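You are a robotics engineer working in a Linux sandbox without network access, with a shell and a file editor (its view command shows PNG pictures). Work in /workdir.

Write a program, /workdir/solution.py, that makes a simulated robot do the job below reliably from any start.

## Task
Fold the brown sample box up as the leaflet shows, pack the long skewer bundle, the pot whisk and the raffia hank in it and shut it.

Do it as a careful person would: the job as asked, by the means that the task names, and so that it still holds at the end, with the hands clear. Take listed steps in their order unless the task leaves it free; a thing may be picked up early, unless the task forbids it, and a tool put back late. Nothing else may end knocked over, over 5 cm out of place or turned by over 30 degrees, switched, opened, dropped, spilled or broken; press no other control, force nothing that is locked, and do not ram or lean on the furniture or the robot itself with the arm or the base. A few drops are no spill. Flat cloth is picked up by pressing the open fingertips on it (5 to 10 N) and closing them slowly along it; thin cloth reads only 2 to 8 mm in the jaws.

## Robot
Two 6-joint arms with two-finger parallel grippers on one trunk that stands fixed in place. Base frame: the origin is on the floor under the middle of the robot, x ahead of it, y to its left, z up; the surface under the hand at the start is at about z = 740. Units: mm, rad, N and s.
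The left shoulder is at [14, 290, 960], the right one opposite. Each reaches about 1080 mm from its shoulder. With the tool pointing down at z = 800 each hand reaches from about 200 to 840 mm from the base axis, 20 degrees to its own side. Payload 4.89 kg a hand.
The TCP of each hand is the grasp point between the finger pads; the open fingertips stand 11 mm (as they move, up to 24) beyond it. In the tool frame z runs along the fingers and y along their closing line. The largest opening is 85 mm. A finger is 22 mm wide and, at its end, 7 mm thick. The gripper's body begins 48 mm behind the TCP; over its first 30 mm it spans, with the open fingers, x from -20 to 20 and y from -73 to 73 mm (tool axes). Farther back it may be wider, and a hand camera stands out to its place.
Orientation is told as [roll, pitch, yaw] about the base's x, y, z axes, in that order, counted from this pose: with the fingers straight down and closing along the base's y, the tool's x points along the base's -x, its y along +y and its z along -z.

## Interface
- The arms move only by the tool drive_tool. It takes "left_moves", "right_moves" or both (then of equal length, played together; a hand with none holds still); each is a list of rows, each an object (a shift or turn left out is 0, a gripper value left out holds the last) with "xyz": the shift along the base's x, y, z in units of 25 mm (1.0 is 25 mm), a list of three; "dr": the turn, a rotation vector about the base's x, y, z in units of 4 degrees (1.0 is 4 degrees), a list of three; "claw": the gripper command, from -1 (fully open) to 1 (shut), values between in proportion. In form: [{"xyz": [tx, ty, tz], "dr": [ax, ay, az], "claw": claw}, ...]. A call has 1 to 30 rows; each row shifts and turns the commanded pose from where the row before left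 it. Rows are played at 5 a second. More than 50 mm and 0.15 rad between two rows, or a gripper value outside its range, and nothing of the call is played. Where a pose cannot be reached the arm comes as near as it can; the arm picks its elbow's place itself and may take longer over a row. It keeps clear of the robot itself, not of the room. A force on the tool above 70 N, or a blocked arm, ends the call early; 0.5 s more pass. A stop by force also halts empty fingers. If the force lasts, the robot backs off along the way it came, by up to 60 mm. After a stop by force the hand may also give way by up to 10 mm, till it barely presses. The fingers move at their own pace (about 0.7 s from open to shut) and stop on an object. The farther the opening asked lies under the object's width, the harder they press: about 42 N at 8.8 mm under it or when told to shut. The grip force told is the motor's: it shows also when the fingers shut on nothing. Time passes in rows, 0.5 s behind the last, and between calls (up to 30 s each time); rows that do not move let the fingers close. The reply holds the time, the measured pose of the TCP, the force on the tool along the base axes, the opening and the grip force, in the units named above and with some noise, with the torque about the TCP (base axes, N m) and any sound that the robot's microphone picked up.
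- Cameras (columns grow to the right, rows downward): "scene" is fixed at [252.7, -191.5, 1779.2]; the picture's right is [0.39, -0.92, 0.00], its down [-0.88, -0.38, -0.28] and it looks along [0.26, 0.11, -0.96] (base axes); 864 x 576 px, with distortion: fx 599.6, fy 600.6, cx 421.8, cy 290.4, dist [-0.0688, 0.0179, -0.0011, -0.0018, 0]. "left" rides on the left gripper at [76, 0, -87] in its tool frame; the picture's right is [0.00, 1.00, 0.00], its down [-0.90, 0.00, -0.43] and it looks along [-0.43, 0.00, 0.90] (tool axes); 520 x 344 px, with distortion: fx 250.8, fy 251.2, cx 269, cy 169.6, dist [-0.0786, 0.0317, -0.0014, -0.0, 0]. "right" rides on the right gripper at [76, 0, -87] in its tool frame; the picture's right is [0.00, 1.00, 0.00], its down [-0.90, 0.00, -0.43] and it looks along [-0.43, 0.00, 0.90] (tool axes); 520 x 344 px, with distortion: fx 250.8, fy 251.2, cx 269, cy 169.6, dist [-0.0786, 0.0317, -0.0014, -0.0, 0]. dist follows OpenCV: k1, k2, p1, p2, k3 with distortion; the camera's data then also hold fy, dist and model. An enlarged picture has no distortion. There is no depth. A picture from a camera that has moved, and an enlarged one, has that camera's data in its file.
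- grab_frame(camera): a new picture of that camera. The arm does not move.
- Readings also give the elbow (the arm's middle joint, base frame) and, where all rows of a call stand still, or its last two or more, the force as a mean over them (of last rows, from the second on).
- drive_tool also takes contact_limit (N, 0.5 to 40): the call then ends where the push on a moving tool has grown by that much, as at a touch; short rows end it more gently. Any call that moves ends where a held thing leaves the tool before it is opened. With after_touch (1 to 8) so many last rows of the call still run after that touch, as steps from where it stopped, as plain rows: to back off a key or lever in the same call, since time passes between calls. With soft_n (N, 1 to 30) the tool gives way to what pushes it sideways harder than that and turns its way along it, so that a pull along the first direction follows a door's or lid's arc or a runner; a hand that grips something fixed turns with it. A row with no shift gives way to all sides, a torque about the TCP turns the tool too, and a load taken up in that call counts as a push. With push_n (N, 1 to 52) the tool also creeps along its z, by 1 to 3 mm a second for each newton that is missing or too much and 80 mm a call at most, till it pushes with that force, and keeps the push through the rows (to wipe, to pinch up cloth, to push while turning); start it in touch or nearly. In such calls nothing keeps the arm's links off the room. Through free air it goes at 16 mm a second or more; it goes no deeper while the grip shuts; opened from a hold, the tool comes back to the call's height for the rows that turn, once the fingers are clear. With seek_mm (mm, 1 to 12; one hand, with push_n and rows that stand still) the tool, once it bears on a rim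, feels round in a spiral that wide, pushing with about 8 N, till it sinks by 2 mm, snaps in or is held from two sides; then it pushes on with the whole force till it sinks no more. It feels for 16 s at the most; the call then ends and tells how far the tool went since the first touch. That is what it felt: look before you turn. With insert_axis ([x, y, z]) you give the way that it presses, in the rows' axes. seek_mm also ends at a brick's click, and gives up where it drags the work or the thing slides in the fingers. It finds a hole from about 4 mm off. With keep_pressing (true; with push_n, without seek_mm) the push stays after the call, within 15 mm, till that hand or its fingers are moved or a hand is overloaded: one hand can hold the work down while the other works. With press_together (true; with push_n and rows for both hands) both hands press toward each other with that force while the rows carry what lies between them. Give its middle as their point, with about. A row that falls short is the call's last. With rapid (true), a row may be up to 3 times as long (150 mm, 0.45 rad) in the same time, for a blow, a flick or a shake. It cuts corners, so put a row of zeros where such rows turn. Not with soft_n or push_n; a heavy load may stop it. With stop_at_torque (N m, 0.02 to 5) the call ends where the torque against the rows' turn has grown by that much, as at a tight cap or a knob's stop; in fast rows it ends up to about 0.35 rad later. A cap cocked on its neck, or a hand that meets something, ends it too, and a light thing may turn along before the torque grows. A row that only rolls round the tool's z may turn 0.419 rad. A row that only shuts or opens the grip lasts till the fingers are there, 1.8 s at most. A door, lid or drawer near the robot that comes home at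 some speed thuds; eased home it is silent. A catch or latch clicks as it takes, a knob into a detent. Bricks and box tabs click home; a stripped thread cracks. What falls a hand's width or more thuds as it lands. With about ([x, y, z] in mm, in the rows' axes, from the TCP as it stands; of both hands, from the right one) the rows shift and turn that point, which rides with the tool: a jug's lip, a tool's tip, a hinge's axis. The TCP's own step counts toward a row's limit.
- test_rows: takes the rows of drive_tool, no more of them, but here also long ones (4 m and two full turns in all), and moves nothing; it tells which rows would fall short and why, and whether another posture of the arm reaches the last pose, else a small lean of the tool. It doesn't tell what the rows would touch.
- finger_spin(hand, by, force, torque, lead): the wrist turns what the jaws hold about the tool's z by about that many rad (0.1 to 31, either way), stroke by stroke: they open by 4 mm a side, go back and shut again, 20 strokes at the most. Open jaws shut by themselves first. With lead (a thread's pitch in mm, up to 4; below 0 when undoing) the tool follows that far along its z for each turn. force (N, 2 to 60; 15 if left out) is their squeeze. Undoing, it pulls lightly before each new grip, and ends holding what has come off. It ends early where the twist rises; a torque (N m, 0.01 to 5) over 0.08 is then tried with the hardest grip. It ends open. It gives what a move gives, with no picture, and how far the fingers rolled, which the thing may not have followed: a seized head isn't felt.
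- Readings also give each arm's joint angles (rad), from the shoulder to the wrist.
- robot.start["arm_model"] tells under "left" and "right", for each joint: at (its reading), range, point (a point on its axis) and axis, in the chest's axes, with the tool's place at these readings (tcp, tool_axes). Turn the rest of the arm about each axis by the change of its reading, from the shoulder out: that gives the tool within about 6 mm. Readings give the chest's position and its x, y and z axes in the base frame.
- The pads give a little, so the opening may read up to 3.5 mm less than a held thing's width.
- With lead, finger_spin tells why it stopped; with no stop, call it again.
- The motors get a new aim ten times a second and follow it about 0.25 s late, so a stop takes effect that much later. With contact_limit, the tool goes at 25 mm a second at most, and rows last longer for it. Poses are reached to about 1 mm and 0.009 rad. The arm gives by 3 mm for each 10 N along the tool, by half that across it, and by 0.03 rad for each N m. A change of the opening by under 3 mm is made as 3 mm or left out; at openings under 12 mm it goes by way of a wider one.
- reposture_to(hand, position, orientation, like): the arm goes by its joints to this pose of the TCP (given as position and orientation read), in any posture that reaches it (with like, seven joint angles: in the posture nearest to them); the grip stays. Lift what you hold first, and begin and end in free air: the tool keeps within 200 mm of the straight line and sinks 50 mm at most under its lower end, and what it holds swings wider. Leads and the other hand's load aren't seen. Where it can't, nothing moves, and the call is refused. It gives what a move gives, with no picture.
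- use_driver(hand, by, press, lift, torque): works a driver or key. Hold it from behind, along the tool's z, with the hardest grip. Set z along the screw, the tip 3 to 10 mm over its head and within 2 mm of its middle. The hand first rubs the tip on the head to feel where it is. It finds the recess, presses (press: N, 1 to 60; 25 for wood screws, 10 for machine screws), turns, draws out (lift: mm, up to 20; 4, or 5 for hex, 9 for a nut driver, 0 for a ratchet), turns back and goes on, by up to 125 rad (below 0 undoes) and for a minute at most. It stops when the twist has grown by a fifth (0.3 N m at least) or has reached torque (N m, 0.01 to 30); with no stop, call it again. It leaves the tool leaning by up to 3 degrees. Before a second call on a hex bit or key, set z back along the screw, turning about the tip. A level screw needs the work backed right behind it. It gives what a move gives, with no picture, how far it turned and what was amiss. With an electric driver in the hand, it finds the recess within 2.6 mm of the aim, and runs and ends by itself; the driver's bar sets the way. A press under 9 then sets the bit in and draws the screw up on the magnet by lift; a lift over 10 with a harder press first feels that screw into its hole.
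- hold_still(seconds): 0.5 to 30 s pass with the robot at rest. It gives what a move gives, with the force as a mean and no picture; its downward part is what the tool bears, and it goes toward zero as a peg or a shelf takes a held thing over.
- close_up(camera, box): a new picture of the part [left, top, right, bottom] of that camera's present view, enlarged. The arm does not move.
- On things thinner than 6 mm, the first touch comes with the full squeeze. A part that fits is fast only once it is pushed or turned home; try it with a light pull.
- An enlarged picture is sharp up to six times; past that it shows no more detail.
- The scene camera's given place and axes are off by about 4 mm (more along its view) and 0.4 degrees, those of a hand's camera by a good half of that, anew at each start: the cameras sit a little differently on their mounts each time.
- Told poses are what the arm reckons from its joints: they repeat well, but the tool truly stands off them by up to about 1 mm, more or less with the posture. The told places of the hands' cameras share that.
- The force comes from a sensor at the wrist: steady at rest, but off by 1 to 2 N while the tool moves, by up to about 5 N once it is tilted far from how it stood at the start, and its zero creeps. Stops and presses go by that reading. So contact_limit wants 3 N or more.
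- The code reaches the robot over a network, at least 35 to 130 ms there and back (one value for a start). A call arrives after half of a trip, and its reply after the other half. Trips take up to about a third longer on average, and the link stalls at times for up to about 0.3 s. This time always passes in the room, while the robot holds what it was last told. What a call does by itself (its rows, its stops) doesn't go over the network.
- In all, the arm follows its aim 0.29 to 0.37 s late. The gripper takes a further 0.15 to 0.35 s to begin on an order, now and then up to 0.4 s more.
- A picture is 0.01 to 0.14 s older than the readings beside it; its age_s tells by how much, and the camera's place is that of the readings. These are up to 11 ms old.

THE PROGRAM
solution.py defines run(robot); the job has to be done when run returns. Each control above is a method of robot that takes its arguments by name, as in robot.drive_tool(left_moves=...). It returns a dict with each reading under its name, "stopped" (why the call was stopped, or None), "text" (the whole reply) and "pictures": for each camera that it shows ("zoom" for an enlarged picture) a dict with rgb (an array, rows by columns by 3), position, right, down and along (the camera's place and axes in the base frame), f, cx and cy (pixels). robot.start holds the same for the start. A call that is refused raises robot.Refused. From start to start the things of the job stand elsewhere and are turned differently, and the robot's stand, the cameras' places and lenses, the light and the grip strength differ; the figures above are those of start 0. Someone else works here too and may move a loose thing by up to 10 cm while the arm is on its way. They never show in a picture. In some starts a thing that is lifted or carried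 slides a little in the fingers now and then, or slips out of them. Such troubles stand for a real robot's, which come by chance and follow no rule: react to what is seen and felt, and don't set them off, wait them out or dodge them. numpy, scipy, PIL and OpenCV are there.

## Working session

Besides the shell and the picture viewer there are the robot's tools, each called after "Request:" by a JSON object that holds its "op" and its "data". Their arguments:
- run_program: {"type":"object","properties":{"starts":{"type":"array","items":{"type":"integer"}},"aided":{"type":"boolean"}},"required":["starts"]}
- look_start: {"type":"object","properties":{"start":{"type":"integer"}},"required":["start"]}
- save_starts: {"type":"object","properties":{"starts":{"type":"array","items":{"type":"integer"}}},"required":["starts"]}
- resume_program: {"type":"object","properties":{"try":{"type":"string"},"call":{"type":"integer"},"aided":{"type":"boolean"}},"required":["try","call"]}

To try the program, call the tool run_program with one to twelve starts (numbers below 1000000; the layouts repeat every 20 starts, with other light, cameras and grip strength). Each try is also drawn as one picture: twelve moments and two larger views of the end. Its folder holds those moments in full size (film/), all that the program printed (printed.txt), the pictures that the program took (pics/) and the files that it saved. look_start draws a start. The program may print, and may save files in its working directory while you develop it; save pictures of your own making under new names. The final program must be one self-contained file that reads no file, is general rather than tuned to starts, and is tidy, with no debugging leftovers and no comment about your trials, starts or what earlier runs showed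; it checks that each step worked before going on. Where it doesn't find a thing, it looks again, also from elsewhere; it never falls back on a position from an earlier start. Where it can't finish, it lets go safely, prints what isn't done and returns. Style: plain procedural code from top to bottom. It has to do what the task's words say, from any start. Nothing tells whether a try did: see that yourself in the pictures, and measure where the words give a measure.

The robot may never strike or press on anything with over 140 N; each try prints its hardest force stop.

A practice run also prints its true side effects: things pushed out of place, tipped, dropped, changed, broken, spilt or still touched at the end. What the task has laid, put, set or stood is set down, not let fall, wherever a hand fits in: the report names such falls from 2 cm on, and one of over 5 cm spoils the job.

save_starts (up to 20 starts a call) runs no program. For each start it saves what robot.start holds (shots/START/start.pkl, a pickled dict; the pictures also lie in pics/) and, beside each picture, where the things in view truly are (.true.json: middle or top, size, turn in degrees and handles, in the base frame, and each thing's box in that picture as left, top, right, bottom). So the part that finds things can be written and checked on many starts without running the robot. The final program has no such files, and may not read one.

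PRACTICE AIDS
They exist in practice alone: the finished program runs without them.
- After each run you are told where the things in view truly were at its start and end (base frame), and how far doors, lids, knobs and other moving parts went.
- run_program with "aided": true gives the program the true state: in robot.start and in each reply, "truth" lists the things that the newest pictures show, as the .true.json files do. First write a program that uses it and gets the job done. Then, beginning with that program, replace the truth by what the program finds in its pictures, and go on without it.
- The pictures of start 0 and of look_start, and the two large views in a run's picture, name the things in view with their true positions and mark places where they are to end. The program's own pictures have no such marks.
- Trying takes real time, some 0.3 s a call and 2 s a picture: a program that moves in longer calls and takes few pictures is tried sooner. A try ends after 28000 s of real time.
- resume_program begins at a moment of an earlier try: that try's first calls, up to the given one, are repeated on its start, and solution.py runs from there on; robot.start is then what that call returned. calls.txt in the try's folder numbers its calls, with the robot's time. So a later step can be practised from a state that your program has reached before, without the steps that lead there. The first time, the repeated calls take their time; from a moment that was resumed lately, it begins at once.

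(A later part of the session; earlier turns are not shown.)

```bash
cd /workdir && cat src/a_core.py
```

```text
"""Fold the brown sample box, pack the three goods in it and shut it.

Lengths are in mm and angles in degrees. The box's own axes start on the table under the
middle of its base: u runs along its length, v toward the lid and z up.
A hand's pose is (place of the TCP, tool axes, opening).
"""
import math

import cv2
import numpy as np
from scipy.optimize import least_squares
from scipy.spatial.transform import Rotation

UP = np.array([0., 0., 1.])
TOOL_DOWN = np.diag([-1., 1., -1.])
SIDE = {'left': 1, 'right': -1}
OTHER = {'left': 'right', 'right': 'left'}
TABLE = 740.0
CARD = 3.0

# The flat blank. Each panel has its parent, a point on its crease, the way away from that
# crease, and its outline.
BASE = [(-111.5, -69), (111.5, -69), (111.5, 69), (-111.5, 69)]
PANELS = {
    'front wall': ('base', (0, -69), (0, -1), [(-113, -69), (113, -69), (113, -107.2), (-113, -107.2)]),
    'wall top': ('front wall', (0, -107.2), (0, -1), [(-109, -107.2), (109, -107.2), (109, -113.7), (-109, -113.7)]),
    'inner wall': ('wall top', (0, -113.7), (0, -1), [(-109, -113.7), (109, -113.7), (106, -150.5), (-106, -150.5)]),
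    'back wall': ('base', (0, 69), (0, 1), [(-113, 69), (113, 69), (113, 107.1), (-113, 107.1)]),
    'lid': ('back wall', (0, 107.1), (0, 1), [(-107, 107.1), (107, 107.1), (107, 235), (-107, 235)]),
    'flap': ('lid', (0, 235), (0, 1), [(-102, 235), (102, 235), (91, 265), (-91, 265)]),
}
END = {1: 'far', -1: 'near'}
for sign, end in END.items():
    for name, parent, crease, away, outline in (
            ('side', 'base', (111.5, 0), (1, 0), [(111.5, -66), (149.8, -66), (149.8, 66), (111.5, 66)]),
            ('front ear', end + ' side', (0, -65.8), (0, -1),
             [(114.3, -65.8), (147.8, -65.8), (147.8, -114.5), (114.3, -114.5)]),
            ('back ear', end + ' side', (0, 65.8), (0, 1),
             [(114.3, 65.8), (147.8, 65.8), (147.8, 91), (137.8, 111), (114.3, 111)]),
            ('wing', 'lid', (107, 0), (1, 0),
             [(107, 113), (113, 114), (120, 119.5), (127, 128.5), (137, 146), (137, 217), (107, 229)])):
        mirror = np.array([sign, 1])
        PANELS[f'{end} {name}'] = (parent, crease * mirror, away * mirror, outline * mirror)
PIECES = [('base', BASE)] + [(name, panel[3]) for name, panel in PANELS.items()] + [
    ('inner wall', [(44 * sign, -150.5), (79 * sign, -150.5), (78 * sign, -153.3), (45 * sign, -153.3)])
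    for sign in END]
SLABS = [(name, np.array([(u, v, z) for z in (0, CARD) for u, v in outline], float)) for name, outline in PIECES]

state = {}  # the robot, its last reply, the hands' commanded poses and what has been measured
box = {}    # the box's x, y and yaw, and how far each panel is folded


class Trouble(Exception):
    """A step could not be done."""


# ---------------------------------------------------------------- geometry

def unit(vector):
    return np.asarray(vector, float) / np.linalg.norm(vector)


def sin(angle):
    return math.sin(math.radians(angle))


def cos(angle):
    return math.cos(math.radians(angle))


def wrap(angle):
    return (angle + 180) % 360 - 180


def heading(vector):
    return math.degrees(math.atan2(vector[1], vector[0]))


def rot(axis, angle):
    return cv2.Rodrigues(unit(axis) * math.radians(angle))[0]


def along(u, v, z=0., pose=box):
    """A direction in the box's axes, in the base frame."""
    return rot(UP, pose['yaw']) @ np.array([u, v, z], float)


def at(u, v, z, pose=box):
    """A point in the box's axes, in the base frame."""
    return np.array([pose['x'], pose['y'], TABLE]) + along(u, v, z, pose)


def panel_frames(pose):
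    """The turn and shift that take each panel from the flat blank to where it is now."""
    frames = {'base': (rot(UP, pose['yaw']), at(0, 0, 0, pose))}
    for name, (parent, crease, away, _) in PANELS.items():
        turn, shift = frames[parent]
        fold = rot((away[1], -away[0], 0), pose[name])
        crease = np.array([*crease, CARD / 2])
        frames[name] = (turn @ fold, shift + turn @ (crease - fold @ crease))
    return frames


def upright(camera_heading):
    """Tool axes with the fingers down and the camera on that side of them."""
    return rot(UP, camera_heading - 180) @ TOOL_DOWN


def orient(camera, lean=(0, 0), pose=box):
    """Tool axes from the camera's side and the lean of the tool's top, both in the box's axes."""
    axes = upright(heading(along(*camera, pose=pose)))
    lean = along(*lean, pose=pose)
    return rot(np.cross(UP, lean), np.linalg.norm(lean)) @ axes if lean.any() else axes


def finger_reach(opening):
    """How far the fingertips stand beyond the TCP."""
    return math.sqrt(57.5 ** 2 - (opening / 2 - 5.5) ** 2) - 33


def tip(point, axes, opening=0., x=0., y=0.):
    """The pose that puts the fingertips' middle, or the spot x, y from it in tool axes, at the point."""
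    return point - axes @ np.array([x, y, finger_reach(opening)]), axes, opening


# ---------------------------------------------------------------- moving

def reading(hand, name):
    return np.array(state['reply'][f'{hand}_{name}'])


def measured(hand):
    axes = Rotation.from_euler('xyz', reading(hand, 'orientation')).as_matrix() @ TOOL_DOWN
    return reading(hand, 'position') + UP * state['rise'][hand], axes, state[hand][2]


def fingertips(hand):
    place, axes, opening = measured(hand)
    return place + axes[:, 2] * finger_reach(opening)


def pace(paths, step, turn):
    """Cut the hands' paths, which have equally many poses, into rows that each hand plays in time."""
    now = {hand: state[hand] for hand in paths}
    rows = []
    for goals in zip(*paths.values()):
        legs = {hand: (goal[0] - now[hand][0], Rotation.from_matrix(goal[1] @ now[hand][1].T).as_rotvec(),
                       goal[2] - now[hand][2]) for hand, goal in zip(paths, goals)}
        count = max(1, *(math.ceil(max(np.linalg.norm(shift) / step, np.linalg.norm(spin) / math.radians(turn)) - 1e-6)
                         for shift, spin, _ in legs.values()))
        for _ in range(count):
            row = {}
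            for hand, (shift, spin, widen) in legs.items():
                place, axes, opening = now[hand]
                now[hand] = (place + shift / count, cv2.Rodrigues(spin / count)[0] @ axes, opening + widen / count)
                row[hand] = ({'xyz': (shift / count / 25).tolist(), 'dr': (np.degrees(spin) / count / 4).tolist(),
                              'claw': float(np.clip(1 - now[hand][2] / 42.5, -1, 1))}, now[hand])
            rows.append(row)
    return rows


def drive(paths, step=45., turn=8.3, **options):
    """Play a list of poses for each hand named. Returns whether a touch ended it early."""
    rows = pace(paths, step, turn)
    for first in range(0, len(rows), 30):
        batch = rows[first:first + 30]
        moves = {hand + '_moves': [row[hand][0] for row in batch] for hand in paths}
        reply = state['reply'] = state['robot'].drive_tool(**moves, **options)
        state['clicks'] += sum(line.count('click') for line in reply['text'].splitlines() if line.startswith('heard'))
        state.update({hand: batch[-1][hand][1] for hand in paths})
        state.update({hand: measured(hand) for hand in paths if f'{hand} hand out of reach' in reply['text']})
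        if not reply['stopped']:
            continue
        state.update({hand: measured(hand) for hand in SIDE})
        if 'left the tool' in reply['stopped']:
            done = first + int(reply['stopped'].split('row ')[1].split()[0]) - 1
            rest = {hand: [row[hand][1] for row in rows[done:]] for hand in paths}
            return drive(rest, step * 1.01, turn * 1.01, **options)
        if 'contact_limit' in options:
            return True
        raise Trouble(reply['stopped'])
    return False


def move(hand, *poses, **options):
    return drive({hand: poses}, **options)


def shifted(hand, shift, opening=None):
    place, axes, now = state[hand]
    return place + shift, axes, now if opening is None else opening


def wrist_heading(hand, axes):
    """The side that the camera is on, counted through the middle of the wrist's range."""
    middle = 185 - 30 * SIDE[hand]
    tilt = np.cross(axes[:, 2], -UP)
    if tilt.any():
        axes = rot(tilt, math.degrees(math.atan2(np.linalg.norm(tilt), -axes[2, 2]))) @ axes
    return middle + wrap(heading(axes[:, 0]) - middle)


def way_over(hand, goal, height):
    """The poses that take a hand up, across with its fingertips at least that high, and down to the goal."""
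    place, axes, opening = state[hand]
    level = TABLE + height + finger_reach(0)
    start = place + UP * max(0, level - place[2])
    finish = goal[0] + UP * max(0, level - goal[0][2])
    first, last = wrist_heading(hand, axes), wrist_heading(hand, goal[1])
    half = upright((first + last) / 2) if abs(first - last) > 120 else \
        cv2.Rodrigues(cv2.Rodrigues(goal[1] @ axes.T)[0] / 2)[0] @ axes
    return [(start, axes, opening), ((start + finish) / 2, half, goal[2]), (finish, *goal[1:]), goal]


def arrived(hand, goal):
    place, axes, _ = measured(hand)
    return np.linalg.norm(place - goal[0]) < 2.5 and np.linalg.norm(axes - goal[1]) < 0.04


def travel(goals, height=90):
    """Take each hand named over the work to a goal in free air."""
    for _ in range(2):
        drive({hand: way_over(hand, goal, height) for hand, goal in goals.items()})
        if all(arrived(hand, goal) for hand, goal in goals.items()):
            return
        state.update({hand: measured(hand) for hand in goals})
    raise Trouble('a hand cannot get to where it is needed')


def own_side(hand):
    """The camera's side, in the box's axes, that keeps it away from the other hand."""
    return 0, SIDE[hand]


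def aside(hand):
    """A pose clear of the work, from which the hand's camera sees the box."""
    return tip(at(-10, 50 + 270 * SIDE[hand], 280), orient(own_side(hand)), 85.)


def height_of(hand):
    return fingertips(hand)[2] - TABLE
```

```bash
cd /workdir && cat src/c_stage.py src/f_run.py
```

```text
# ---------------------------------------------------------------- laying the blank square

PIVOT = (0, 56)  # the blank turns in the least room about this point
CELL = 4
MAP_X, MAP_Y = np.arange(100, 1000, CELL), np.arange(-600, 760, CELL)
# A shut fingertip's place in a corner of the blank's outline, and the way out of that corner.
FRONT_CORNER, BACK_NOTCH = np.array([(121.5, -122), (9, -9)]), np.array([(136.8, 118.5), (17, 9)])
CAGES = [(FRONT_CORNER, BACK_NOTCH * (-1, 1)), (FRONT_CORNER * (-1, 1), BACK_NOTCH), (BACK_NOTCH, BACK_NOTCH * (-1, 1))]


def high_pose(hand):
    return camera_at(np.array([470, 100 + 340 * SIDE[hand], TABLE + 560]), 90 * SIDE[hand])


def survey():
    """Find the blank, and from its look on three sides of each hand work out how that hand's camera sits."""
    for _ in range(3):
        travel({hand: high_pose(hand) for hand in SIDE})
        views = {hand: [snap(hand)] for hand in SIDE}
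        for hand, side in SIDE.items():
            for x, y, camera_heading in ((330, 100 + 60 * side, 180), (450, 100 - 110 * side, -90 * side)):
                travel({hand: camera_at(np.array([x, y, TABLE + 400]), camera_heading)})
                views[hand].append(snap(hand))
            travel({hand: high_pose(hand)})
        rough = search(views['left'] + views['right'])
        fits = [fit(views[hand], rough, (12, 8, 5, 3, 3), camera=hand) for hand in SIDE]
        if min(share for _, share in fits) > 0.6:
            box.update(fits[0][0])
            return map_room(views['left'] + views['right'])
    raise Trouble('the flat box cannot be found')


def map_room(views):
    """For each place on the table, how far it is to the nearest thing other than the blank."""
    blue = sum(from_above(view, view['warmth'] < -0.04, MAP_X, MAP_Y) for view in views) > 0.5
    blank = paint([(slab[:, 1::-1] - (MAP_Y[0], MAP_X[0])) / CELL for slab in placed_slabs(box)], blue.shape)
    free = cv2.morphologyEx(blue | cv2.dilate(blank, np.ones((3, 3))), cv2.MORPH_CLOSE, np.ones((3, 3)))
    front_edge = np.median(blue[:, np.abs(MAP_Y - 200) < 300].argmax(0))
    free[:int(front_edge) + 6] = 1
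    free[MAP_X < 175] = 0
    return cv2.distanceTransform(free, cv2.DIST_L2, 5) * CELL


def room_at(room, point):
    return room[np.abs(MAP_X - point[0]).argmin(), np.abs(MAP_Y - point[1]).argmin()]


def feel_table(hand):
    """Touch the blank, and from then on count that hand's heights from the table as felt."""
    axes = upright(180)
    travel({hand: tip(at(0, 0, 25), axes)})
    if not move(hand, tip(at(0, 0, -20), axes), step=2, contact_limit=4):
        raise Trouble('the table cannot be felt')
    state['rise'][hand] += CARD - height_of(hand)
    state[hand] = measured(hand)
    travel({hand: high_pose(hand)})


def berth(spot, yaw):
    """The blank's pose with its pivot on the spot; when nearly square, no nearer than the arms can work."""
    offset = rot(UP, yaw) @ np.array([*PIVOT, 0])
    x = np.interp(abs(wrap(yaw)), (10, 35), (max(spot[0], 470), spot[0]))
    return dict(box, x=x - offset[0], y=spot[1] - offset[1], yaw=yaw)


def choose_cage(room):
    """The two corners that the hands can best get at, with their cameras' sides, and how far they can turn."""
    options = []
    for cage in CAGES:
        corners = dict(zip(SIDE, sorted(cage, key=lambda corner: -at(*corner[0], 0)[1])))
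        line = heading(at(*corners['left'][0], 0) - at(*corners['right'][0], 0)) - 90
        turn = np.clip(wrap(-box['yaw']), -55 - line, 55 - line)
        clearance = min(room_at(room, at(*corner.sum(0), 0)) for corner in cage)
        if abs(line) < 66 and clearance > 20:
            sides = {hand: 1 if abs(wrap(box['yaw'] + turn / 2 - 185 + 30 * SIDE[hand])) < 90 else -1 for hand in SIDE}
            options.append((abs(wrap(box['yaw'] + turn)) + 0.2 * abs(line) - min(clearance, 60), corners, sides, turn))
    if not options:
        raise Trouble('there is no room for the fingers beside the flat box')
    return min(options, key=lambda option: option[0])[1:]


def slide_blank(room, spot):
    """Slide the blank to the spot between two shut fingertips, and turn it as far toward square as they can."""
    corners, sides, turn = choose_cage(room)

    def cage(out, z, pose=box):
        return {hand: tip(at(*(corner[0] + out * corner[1]), z, pose), orient((sides[hand], 0), pose=pose))
                for hand, corner in corners.items()}

    def play(cages, **options):
        return drive({hand: [poses[hand] for poses in cages] for hand in SIDE}, **options)

    before = dict(box)
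    travel(cage(1, 200))
    if not locate([snap(hand) for hand in SIDE]) or np.linalg.norm(at(0, 0, 0) - at(0, 0, 0, before)) > 10:
        return
    play([cage(1, 12)], step=30)
    play([cage(1, -0.3)], step=3)
    if max(height_of(hand) for hand in SIDE) < 1.6:
        stroke = [berth(spot, box['yaw'] + angle) for angle in np.linspace(0, turn, int(abs(turn) / 6) + 2)]
        play([cage(0, -0.3)] + [cage(0, -0.3, pose) for pose in stroke] + [cage(0.5, 0, stroke[-1])], step=5, turn=3)
        box.update(stroke[-1])
    drive({hand: [shifted(hand, UP * 15), shifted(hand, UP * 200)] for hand in SIDE})


def lay_square():
    """Bring the blank to open table, with its length straight ahead and its lid to the left."""
    room = survey()
    for hand in SIDE:
        feel_table(hand)
    x, y = np.meshgrid(MAP_X, MAP_Y, indexing='ij')
    merit = np.minimum(room, 255) - 0.1 * np.hypot(x - 520, y - 206) - 1000 * ((x > 520) | (np.abs(y - 230) > 70))
    spot = x.flat[merit.argmax()], y.flat[merit.argmax()]
    for _ in range(8):
        if abs(wrap(box['yaw'])) < 3 and np.linalg.norm(at(*PIVOT, 0) - at(*PIVOT, 0, berth(spot, 0))) < 10:
            return
        slide_blank(room, spot)
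        travel({hand: high_pose(hand) for hand in SIDE})
        if not locate([snap(hand) for hand in SIDE]):
            room = survey()
    raise Trouble('the flat box cannot be laid square')


# ---------------------------------------------------------------- the job

STEPS = (
    ('lay the flat box square', lay_square),
    ('fold up the far side', fold_side, 1),
    ('fold up the near side', fold_side, -1),
    ('turn in the front ears', fold_ears, 'right', 'front'),
    ('fold and lock the front wall', fold_front),
    ('turn in the back ears', fold_ears, 'left', 'back'),
    ('fold the far wing', fold_wing, 'left', 1),
    ('fold the near wing', fold_wing, 'right', -1),
    ('fold the flap', fold_flap),
    ('raise the back wall', raise_back),
    ('pack the goods', pack),
    ('shut the lid', shut_lid),
)


def begin(robot):
    state.update(robot=robot, reply=robot.start, clicks=0, rise=dict.fromkeys(SIDE, 0.),
                 mount=dict.fromkeys(SIDE, np.zeros(6)), gain=dict.fromkeys(SIDE, 1.))
    box.update(dict.fromkeys(PANELS, 0.), x=0., y=0., yaw=0.)
    for hand in SIDE:
        state[hand] = (None, None, min(85., float(reading(hand, 'opening'))))
        state[hand] = measured(hand)


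def withdraw():
    """Set down and let go of whatever is held, and take both hands up out of the work."""
    for hand in SIDE:
        try:
            opening = float(reading(hand, 'opening'))
            if opening > 1.5 and reading(hand, 'finger_force') > 10:
                if opening > 12:
                    move(hand, shifted(hand, UP * (5 - height_of(hand))), step=4, contact_limit=6)
                move(hand, *[shifted(hand, 0, min(85., opening + 10))] * 5)
            move(hand, shifted(hand, UP * max(30, 230 - height_of(hand))), step=12)
        except (Trouble, state['robot'].Refused) as trouble:
            print(f'The {hand} hand was stopped on its way up: {trouble}')
        state[hand] = measured(hand)


def attempt(what, step, *arguments):
    """Do a step, and begin it afresh if it goes wrong. Returns whether it is done."""
    for _ in range(3):
        try:
            step(*arguments)
            return True
        except (Trouble, state['robot'].Refused) as trouble:
            print(f'Could not {what}: {trouble}')
            withdraw()
    return False


def run(robot):
    begin(robot)
    for index, step in enumerate(STEPS):
        if not attempt(*step):
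            print('Not done: ' + '; '.join(what for what, *_ in STEPS[index:]) + '.')
            return
    print('The box is folded, packed and shut.')
```

```bash
cd /workdir && cat src/b_see.py
```

```text
# ---------------------------------------------------------------- seeing the box

TABLE_COLOUR = np.array([86, 110, 138], np.float32)


def snap(camera):
    """A picture without distortion or colour cast, with its warmth: card is above 0 and the blue table below."""
    picture = state['robot'].grab_frame(camera=camera)['pictures'][camera]
    lens = np.array([[picture['f'], 0, picture['cx']], [0, picture.get('fy', picture['f']), picture['cy']], [0, 0, 1]])
    rgb = cv2.undistort(picture['rgb'].astype(np.float32), lens, np.array(picture.get('dist', np.zeros(5))))
    table = rgb[..., 2] > 1.1 * rgb[..., 0] + 3
    if table.mean() > 0.1:
        state['gain'][camera] = TABLE_COLOUR / np.median(rgb[table], axis=0)
    rgb *= state['gain'][camera]
    red, _, blue = cv2.split(cv2.GaussianBlur(rgb, (0, 0), 0.7))
    warmth = (red - blue) / (red + blue + 20)
    return {'camera': camera, 'rgb': rgb, 'lens': lens, 'position': np.array(picture['position']),
            'axes': np.column_stack([picture['right'], picture['down'], picture['along']]),
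            'warmth': warmth, 'excess': red - blue, 'card': (warmth > 0.11) * 1. - (warmth < -0.07)}


def project(view, points, mount=None):
    """Where points appear in a view. The mount is how the camera sits off its told place: shift and turn."""
    mount = state['mount'][view['camera']] if mount is None else mount
    seen = ((points - view['position']) @ view['axes'] - mount[:3]) @ cv2.Rodrigues(np.radians(mount[3:]))[0]
    seen = seen @ view['lens'].T
    return seen[..., :2] / np.maximum(seen[..., 2:], 1)


def sample(image, pixels):
    pixels = pixels.astype(np.float32)
    return cv2.remap(image.astype(np.float32), pixels[..., 0], pixels[..., 1], cv2.INTER_LINEAR)


def from_above(view, image, xs, ys, height=0.):
    """An image of a view laid on a level grid, with rows along x and columns along y."""
    x, y = np.meshgrid(xs, ys, indexing='ij')
    return sample(image, project(view, np.dstack([x, y, np.full(x.shape, TABLE + height)])))


def placed_slabs(pose):
    frames = panel_frames(pose)
    return [slab @ frames[name][0].T + frames[name][1] for name, slab in SLABS]


def paint(shapes, size):
    """A mask of the convex hulls of the shapes."""
    mask = np.zeros(size, np.uint8)
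    for shape in shapes:
        cv2.fillConvexPoly(mask, cv2.convexHull(np.rint(np.clip(shape, -5000, 5000) * 16).astype(np.int32)), 1, shift=4)
    return mask


def agreement(views, pose):
    """How much card, less how much table, the views show where the box would be in that pose."""
    slabs = placed_slabs(pose)
    return sum(view['card'][paint([project(view, slab) for slab in slabs], view['card'].shape) > 0].sum()
               for view in views)


def outline_points(view, pose):
    """Points on the box's outline in a view: their panels, places on the flat blank, pixels and outward normals."""
    shapes = [project(view, slab) for slab in placed_slabs(pose)]
    found = []
    for (name, slab), shape in zip(SLABS, shapes):
        hull = cv2.convexHull(shape.astype(np.float32), returnPoints=False).ravel()
        for a, b in zip(hull, np.roll(hull, -1)):
            edge = shape[b] - shape[a]
            count = min(int(np.linalg.norm(edge) / 4), 80)
            found += [(name, slab[a] + (slab[b] - slab[a]) * (i + 0.5) / count, unit((edge[1], -edge[0])))
                      for i in range(count)]
    names, points, normals = (np.array(column) for column in zip(*found))
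    pixels = project(view, carry_points(names, points, pose))
    free = 1 - paint(shapes, view['card'].shape)
    keep = sample(free, pixels[:, None] + normals[:, None] * np.array([2., 3.5, 5])[:, None]).min(1) > 0.9
    return names[keep], points[keep], pixels[keep], normals[keep]


def carry_points(names, points, pose):
    placed = np.empty_like(points)
    for name, (turn, shift) in panel_frames(pose).items():
        placed[names == name] = points[names == name] @ turn.T + shift
    return placed


def find_edges(view, pose, span):
    """Match the outline to the nearest change from card to table within span pixels of it."""
    names, points, pixels, normals = outline_points(view, pose)
    if not len(names):
        return names, points, pixels, normals
    steps = np.arange(-span - 3, span + 3.1, 0.5)
    lines = pixels[:, None] + normals[:, None] * steps[:, None]
    warmth, excess = sample(view['warmth'], lines), sample(view['excess'], lines)
    inner, outer = warmth[:, :-12], warmth[:, 12:]
    drop = (excess[:, 4:-8] - excess[:, 8:-4]) * ((inner > 0.08) & (outer < -0.04))
    best = (drop * (1 - np.abs(steps[6:-6]) / (2 * span))).argmax(1)
    rows = np.arange(len(best))
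    window = excess[rows[:, None], best[:, None] + np.arange(13)]
    share = (window - window[:, -1:]) / np.maximum(window[:, :1] - window[:, -1:], 1)
    offset = steps[best] + 0.5 * (np.clip(share, -0.2, 1.2).sum(1) - 0.5)
    keep = drop[rows, best] > 8
    return names[keep], points[keep], (pixels + normals * offset[:, None])[keep], normals[keep]


def misses(view, edges, pose, mount=None):
    names, points, pixels, normals = edges
    return ((project(view, carry_points(names, points, pose), mount) - pixels) * normals).sum(1)


def fit(views, pose, spans=(12, 6, 3), panels=(), camera=None):
    """Fit the box's place, those panels' angles and that camera's mount to the outline in the views.

    Returns the pose and the share of its outline in view that matches.
    """
    keys = ['x', 'y', 'yaw', *panels]
    expected = np.array([pose[key] for key in keys] + [0.] * (6 if camera else 0))
    doubt = np.array([100, 100, 30] + [10] * len(panels) + ([4, 4, 4, 0.3, 0.3, 0.3] if camera else []))
    values = expected
    for span in spans:
        matches = [find_edges(view, pose, span) for view in views]

        def residuals(values):
            trial = dict(pose, **dict(zip(keys, values)))
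            gaps = np.concatenate([misses(view, edges, trial, values[-6:] if camera else None)
                                   for view, edges in zip(views, matches)])
            softened = np.sign(gaps) * np.sqrt(np.log1p((gaps * 5 / span) ** 2))
            return np.concatenate([softened / 3, (values - expected) / doubt])

        values = least_squares(residuals, values, x_scale=doubt, ftol=1e-4).x
        pose = dict(pose, **dict(zip(keys, values)))
        if camera:
            state['mount'][camera] = values[-6:]
    right = wrong = 0
    for view in views:
        _, _, pixels, normals = outline_points(view, pose)
        inner, outer = sample(view['warmth'], pixels[:, None] + normals[:, None] * np.array([[-2.5], [2.5]])).T
        right += ((inner > 0.08) & (outer < -0.04)).sum()
        wrong += ((inner < -0.07) | (outer > 0.11)).sum()
    return pose, right / max(80, right + wrong)


def search(views):
    """Where the box, folded as it is, lies on the table: the best match of its shape seen from above."""
    cell, half = 4, 72
    xs, ys = np.arange(-100, 1100, cell), np.arange(-650, 850, cell)
    card = np.clip(sum(from_above(view, view['card'], xs, ys, CARD) for view in views), -1, 1)
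    best = (-np.inf, None)
    for yaw in range(-180, 180, 3):
        slabs = placed_slabs(dict(box, x=0, y=0, yaw=yaw))
        inside = paint([slab[:, 1::-1] / cell + half for slab in slabs], (2 * half + 1, 2 * half + 1))
        ring = cv2.dilate(inside, np.ones((9, 9), np.uint8)) - inside
        shape = (inside / inside.sum() - ring / ring.sum()).astype(np.float32)
        _, score, _, (column, row) = cv2.minMaxLoc(cv2.matchTemplate(card, shape, cv2.TM_CCORR))
        if score > best[0]:
            best = (score, dict(box, x=xs[row + half], y=ys[column + half], yaw=yaw))
    return best[1]


def camera_at(place, camera_heading, opening=85.):
    """The upright pose that puts a hand's camera there."""
    axes = upright(camera_heading)
    return place - axes @ np.array([76, 0, -87]), axes, opening


def locate(views, guesses=({},)):
    """Bring the box up to date from the views, trying each guess at its angles. Returns whether it was found."""
    def settle(pose):
        for spans in ((12, 6), (6, 3, 3)):
            pose = max((dict(pose, **guess) for guess in guesses), key=lambda trial: agreement(views, trial))
            pose, share = fit(views, pose, spans, list(guesses[0]))
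        return share, pose

    share, pose = settle(box)
    if share < 0.9:
        share, pose = max((share, pose), settle(search(views)), key=lambda result: result[0])
    if share > 0.7:
        box.update(pose)
    return share > 0.7


def look(hand, v=0, guesses=({},), back=110):
    """Look at the part of the box around v from that far toward the hand's own side, and from elsewhere if need be."""
    for u, height in ((0, 380), (-50, 460), (40, 520)):
        travel({hand: camera_at(at(u, v + back * SIDE[hand], height), heading(along(0, back * SIDE[hand])))})
        if locate([snap(hand)], guesses):
            return
    raise Trouble('the box cannot be made out')


def hover(hand, pose):
    """Take a hand to a pose that depends on where the box is, and follow up if the other hand sees it elsewhere."""
    for _ in range(3):
        goal = pose()
        travel({hand: goal, OTHER[hand]: aside(OTHER[hand])})
        locate([snap(OTHER[hand])])
        if np.linalg.norm(pose()[0] - goal[0]) < 10:
            return
    raise Trouble('the box does not lie still')
```

```bash
cd /workdir && cat src/d_fold.py
```

```text
# ---------------------------------------------------------------- folding

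def resting(point, axes):
    """The pose of a shut, leaning hand whose fingertips' lowest corner is level with the point."""
    return tip(point + UP * (10.5 * abs(axes[2, 0]) + 6 * abs(axes[2, 1])), axes)


def keep_pressing(hand, force):
    state['reply'] = state['robot'].drive_tool(**{hand + '_moves': [{}] * 8}, push_n=force, insert_axis=[0, 0, -1],
                                               keep_pressing=True)
    state[hand] = measured(hand)
    if reading(hand, 'contact_force')[2] < force / 2:
        raise Trouble('the box cannot be held down')


def hold_down(hand, u, v, force):
    """Pin the card to the table there, leaning away from the other hand."""
    def pose(z=50):
        return resting(at(u, v, z), orient(own_side(hand), (0, 28 * SIDE[hand])))

    hover(hand, pose)
    move(hand, pose(CARD), step=5, contact_limit=8)
    if height_of(hand) > 14:
        raise Trouble('something is in the way of the holding hand')
    keep_pressing(hand, force)


def let_go(hand):
    move(hand, shifted(hand, UP * 30), step=6)
    state[hand] = measured(hand)


def pad_poses(crease, away, camera):
    """Poses for the pad of the open hand's outer finger, by its way inward from a crease and its height."""
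    axes = orient(camera, 5 * np.array(away))
    outer = np.sign(axes[:, 1] @ along(*away))

    def pad(inward, z, opening=70.):
        return tip(at(*(crease - inward * np.array(away)), z), axes, opening, y=outer * opening / 2)
    return pad


def prise(hand, pad, length, angle):
    """Push on the edge of a flat panel and take it up in an arc, so that it stays off the table."""
    def edge(a, push):
        return pad(push - length * cos(a), length * sin(a) - 1.5)

    travel({hand: pad(-length - 7, 8)})
    unloaded = reading(hand, 'contact_force')
    move(hand, edge(0, -6), edge(0, 11), step=3)
    felt = (unloaded - reading(hand, 'contact_force')) @ unit(pad(1, 0)[0] - pad(0, 0)[0])
    push = 11 + np.clip((20 - felt) / 1.8, -4, 4)
    move(hand, *[edge(a, push) for a in np.linspace(0, angle, 6)], step=3)
    move(hand, edge(angle - 8, 2), edge(angle / 2, -5), pad(-length - 7, 6), step=6)


def fold_over(hand, pad, length, radius, top, press, dwell):
    """Get the pad under a raised panel, fold it over to the top angle and keep it there for dwell rows."""
    def edge(a, push, below):
        return pad(push - length * cos(a), max(1, length * sin(a) - 1.5 - below))

    def face(a, push=0):
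        return pad(-radius * cos(a) - (1.5 - push) * sin(a), 1.5 + radius * sin(a) - (1.5 - push) * cos(a), 30.)

    move(hand, edge(0, -3, 0), edge(0, 8, 0), *[edge(a, 8, 4.5) for a in np.linspace(12, 45, 5)],
         edge(60, 6, 6), edge(75, 6, 6), step=4)
    arc = np.linspace(90, top, int((top - 90) / 15) + 2)
    move(hand, face(80, 3), *[face(a, np.interp(a, (top - 30, top), (3, press))) for a in arc],
         *[face(top, press)] * dwell, step=5)
    move(hand, *[face(a) for a in arc[::-1]], face(55, -3), pad(-length * cos(55) - 6, length + 15, 30.), step=12)


def fold_up(hand, name, crease, length, least, passes, guesses, back=110):
    """Fold a panel until it stays up by the least angle. Card springs back, so each pass (top angle, press, dwell)
    goes well beyond it."""
    away = PANELS[name][2]
    passes = list(passes)
    look(hand, crease[1], guesses, back)
    for _ in range(4):
        if box[name] >= least:
            break
        pad = pad_poses(crease, away, own_side(hand) if away[0] else (-1, 0))
        if box[name] < 12:
            prise(hand, pad, length, 45)
        else:
            travel({hand: pad(-length - 7, 6)})
        if box[name] > least - 15 and len(passes) > 1:
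            passes.pop(0)
        fold_over(hand, pad, length, 0.79 * length, *passes[0])
        look(hand, crease[1], guesses, back)
    if box[name] < least:
        raise Trouble(f'the {name} does not stay up')
    let_go(OTHER[hand])


def fold_side(sign):
    end = END[sign]
    guesses = [{f'{end} side': a, f'{end} front ear': ears, f'{end} back ear': ears}
               for a in range(0, 110, 5) for ears in (0, -20, -40) if a > 60 or not ears]
    hold_down('right', -45 * sign, -8, 36)
    fold_up('left', f'{end} side', (111.5 * sign, 0), 38.3, 84, [(162, 12, 12), (162, 12, 3)], guesses)


def fold_ear(hand, sign, which):
    """Sweep an ear round with the inner finger, and pinch it to its wall so that it stays turned in."""
    name = f'{END[sign]} {which} ear'
    facing = PANELS[name][2][1]
    for _ in range(3):
        if box[name] > 45:
            break
        axes = orient(own_side(hand))
        inner = np.sign(axes[:, 1] @ along(-sign, 0))

        def pad(inward, behind, opening, z=13):
            return tip(at(sign * (111.5 - inward), facing * (65.8 - behind), z), axes, opening, y=inner * opening / 2)

        travel({hand: pad(-42, 4, 16)})
        move(hand, pad(-34, -16, 20), pad(-20, -30, 34), pad(-6, -33, 46), pad(10, -30, 50), pad(22, -20, 40),
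             pad(26, -8, 33), pad(26, 0, 31), step=7)
        move(hand, pad(25, 10, 27), pad(20, 22, 22), pad(12, 26, 14), pad(5.5, 26, 7), step=3)
        move(hand, pad(14, 26, 16), pad(22, 20, 24), pad(26, 8, 28), pad(26, -8, 31), pad(26, -18, 34), step=5)
        move(hand, pad(26, -18, 34, 55), step=10)
        look(hand, 60 * facing, [{name: a} for a in (90, 30, 0, -20, -40)])
    if box[name] < 45:
        raise Trouble(f'the {name} does not stay in')
    box[name] = 90.


def fold_ears(hand, which):
    hold_down(OTHER[hand], 0, 18 - 36 * SIDE[hand], 25)
    look(hand)
    for sign in END:
        fold_ear(hand, sign, which)
    let_go(OTHER[hand])


def roll_front():
    """Lift the front wall upright and bend its top in, after which both stay half folded."""
    pad = pad_poses((0, -69), (0, -1), (-1, 0))

    def ramp(v, z, lean, opening=70.):
        return tip(at(0, v, z), orient((-1, 0), (0, -lean)), opening, y=-opening / 2)

    def arc(a, lean, opening=70.):
        return ramp(-69 - 68 * cos(a), 1.5 + 68 * sin(a), lean, opening)

    def over(a, radius=31):
        return pad(1.5 + radius * sin(a) - 1.5 * cos(a), 39.7 + radius * cos(a) + 1.5 * sin(a), 30.)

    travel({'right': ramp(-164, 14, 44)})
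    move('right', ramp(-162, 6, 44), ramp(-145, 6, 44), arc(10, 44), arc(25, 44), step=5)
    move('right', arc(40, 40), arc(55, 32, 60), arc(70, 24, 50), arc(85, 14, 40), arc(100, 5, 30), step=7)
    move('right', *[over(a) for a in (40, 65, 90, 105)], *[over(120)] * 22, step=4)
    move('right', over(90), over(60, 33), over(30, 40), pad(-25, 95, 30.), step=10)


def tuck_front():
    """With one finger on the front wall, swing the inner wall down with the other till its tabs find the slots."""
    def span(outer, inner):
        gap = np.subtract(inner, outer)
        opening = np.linalg.norm(gap)
        return tip(at(-61, *outer), orient((-1, 0), (0, -heading(gap))), opening, y=-opening / 2)

    def squeeze(v, z, lean, opening, asked):
        return *tip(at(-61, v, z), orient((-1, 0), (0, lean)), opening, y=opening / 2)[:2], asked

    travel({'right': span((-140, 60), (-110, 89))})
    move('right', span((-135, 34), (-105, 65)), step=20)
    move('right', span((-100, 35), (-68, 67)), span((-71, 32), (-38.5, 62.5)), span((-70.5, 31), (-33.5, 53)),
         span((-70, 28), (-30.5, 38.2)), span((-70, 23), (-32, 26)), span((-70, 16), (-37, 16)),
         span((-70, 10), (-45, 10)), step=3, turn=5)
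    for stage in ((-44, 6, 0, 28, 28), (-46, 5, 8, 27, 27), (-55, 5, 12, 22, 0), (-61, 6, 12, 16, 0),
                  (-62, 8, 6, 12, 0), (-62, 9, 0, 10, 0), (-62, -7, 0, 10, 0)):
        move('right', *[squeeze(*stage)] * 2, step=3)
    move('right', *[shifted('right', 0, 30.)] * 3)
    move('right', shifted('right', UP * 65), step=10)


def press_front(u):
    """Press the front wall's top down, which drives the tabs home."""
    axes = orient((-1, 0))
    travel({'right': tip(at(u, -64, 50), axes)})
    move('right', *[tip(at(u, -64, 27.5), axes)] * 3, step=2)
    move('right', tip(at(u, -64, 60), axes), step=8)


def fold_front():
    names = 'front wall', 'wall top', 'inner wall'
    guesses = [dict(zip(names, (wall, top, inner))) for wall in (90, 52, 0, 15, 30, 42, 62, 72)
               for top in (56, 0, 20, 40) for inner in (0, 30, 65) if top > 20 or not inner]
    places = [-20, 50, -60]
    hold_down('left', 0, 54, 36)
    look('right', -40, guesses, 220)
    for _ in range(12):
        wall, top = box['front wall'], box['wall top'] + box['inner wall']
        if wall + top < 10:
            prise('right', pad_poses((0, -107.2), (0, -1), (-1, 0)), 43.3, 55)
        elif wall < 35 or top < 38:
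            roll_front()
        elif wall < 78:
            state['clicks'] = 0
            tuck_front()
        elif places:
            press_front(places.pop(0))
        look('right', -40, guesses, 220 if wall + top < 10 else 20)
        if box['front wall'] >= 78:
            box.update(dict.fromkeys(names, 90.))
            look('right', -40, back=20)
            if len(places) < 3 and state['clicks'] >= 2:
                return let_go('left')
    raise Trouble('the front wall is not locked')


def fold_wing(hand, sign):
    """Turn up a wing while the lid still lies on the table, where it can be held."""
    name = f'{END[sign]} wing'
    hold_down(OTHER[hand], -62 * sign, 175 - 20 * SIDE[hand], 30)
    fold_up(hand, name, (107 * sign, 181), 30, 86, [(157, 3, 15), (160, 5, 10)], [{name: a} for a in range(0, 110, 5)])


def fold_flap():
    """Leave the flap short of square, so that its spring later holds the lid shut."""
    hold_down('right', 0, 128, 36)
    fold_up('left', 'flap', (0, 235), 30, 70, [(137, 1.5, 15), (140, 1.5, 15), (145, 1.5, 15)],
            [{'flap': a} for a in range(0, 110, 5)], -90)


def lid_point(wall, lid, radius):
    """The v and z of a point that far out on the lid, with the back wall and the lid at those angles."""
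    return (69 + 38.2 * cos(wall) + radius * cos(wall + lid), 1.5 + 38.2 * sin(wall) + radius * sin(wall + lid))


def behind_lid(wall, lid, radius, push=0.):
    """The pose that lays the left hand's shut fingertips against the lid's outer face."""
    axes = orient((0, 1), (0, np.interp(wall + lid, (60, 120, 155), (45, 26, 18))))
    outward = along(0, sin(wall + lid), -cos(wall + lid))
    return tip(at(0, *lid_point(wall, lid, radius)) + outward * (1.5 - push), axes,
               x=-10.5 * np.clip(8 * outward @ axes[:, 0], -1, 1))


def lift_by_flap():
    """Lift the lid by its flap, after which the back wall keeps it far enough up for a finger to get under it."""
    def grip(wall, beyond, opening):
        v, z = lid_point(wall, 0, 128)
        slope = wall + min(box['flap'], 80)
        axes = orient((-1, 0), (0, 90 - slope + wall / 8))
        return tip(at(0, v + beyond * cos(slope), z + beyond * sin(slope)), axes, opening)

    travel({'left': grip(0, 45, 30.)})
    move('left', grip(0, 12, 30.), *[grip(0, 12, 0.)] * 6, step=8)
    if reading('left', 'opening') > 1.5:
        move('left', *[grip(a, 12, 0.) for a in (10, 20, 30, 40, 50, 58, 58, 58, 58, 40, 28)], step=15)
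        move('left', grip(28, 12, 30.), grip(28, 14, 30.), grip(28, 50, 30.), step=8)
    else:
        move('left', grip(0, 12, 30.), grip(0, 45, 30.), step=8)


def push_back_wall_up():
    """Come behind the lid and push it on until the back wall stands upright."""
    wall, lid = min(box['back wall'], 70), max(box['back wall'] + box['lid'] - min(box['back wall'], 70), 0)
    walls = np.linspace(wall + 5, 90, 6)
    clear = max(wall - 10, 7)
    travel({'left': behind_lid(clear, lid, 165)}, 215)
    move('left', behind_lid(clear, lid, 113), *[behind_lid(a, lid, np.interp(a, (45, 90), (113, 62)), 1) for a in walls],
         step=10)


def raise_back():
    guesses = [{'back wall': a, 'lid': 0} for a in range(0, 70, 4)]
    hold_down('right', 0, -18, 25)
    look('left', 150, guesses)
    for _ in range(5):
        if box['back wall'] > 30:
            return let_go('right')
        if box['back wall'] < 10:
            lift_by_flap()
        else:
            push_back_wall_up()
            move('left', *[behind_lid(a, 0, radius) for a, radius in ((76, 78), (60, 95), (45, 113), (28, 113), (28, 165))],
                 step=12)
        travel({'left': shifted('left', UP * 130)})
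        look('left', 150, guesses)
    raise Trouble('the back wall does not come up')
```

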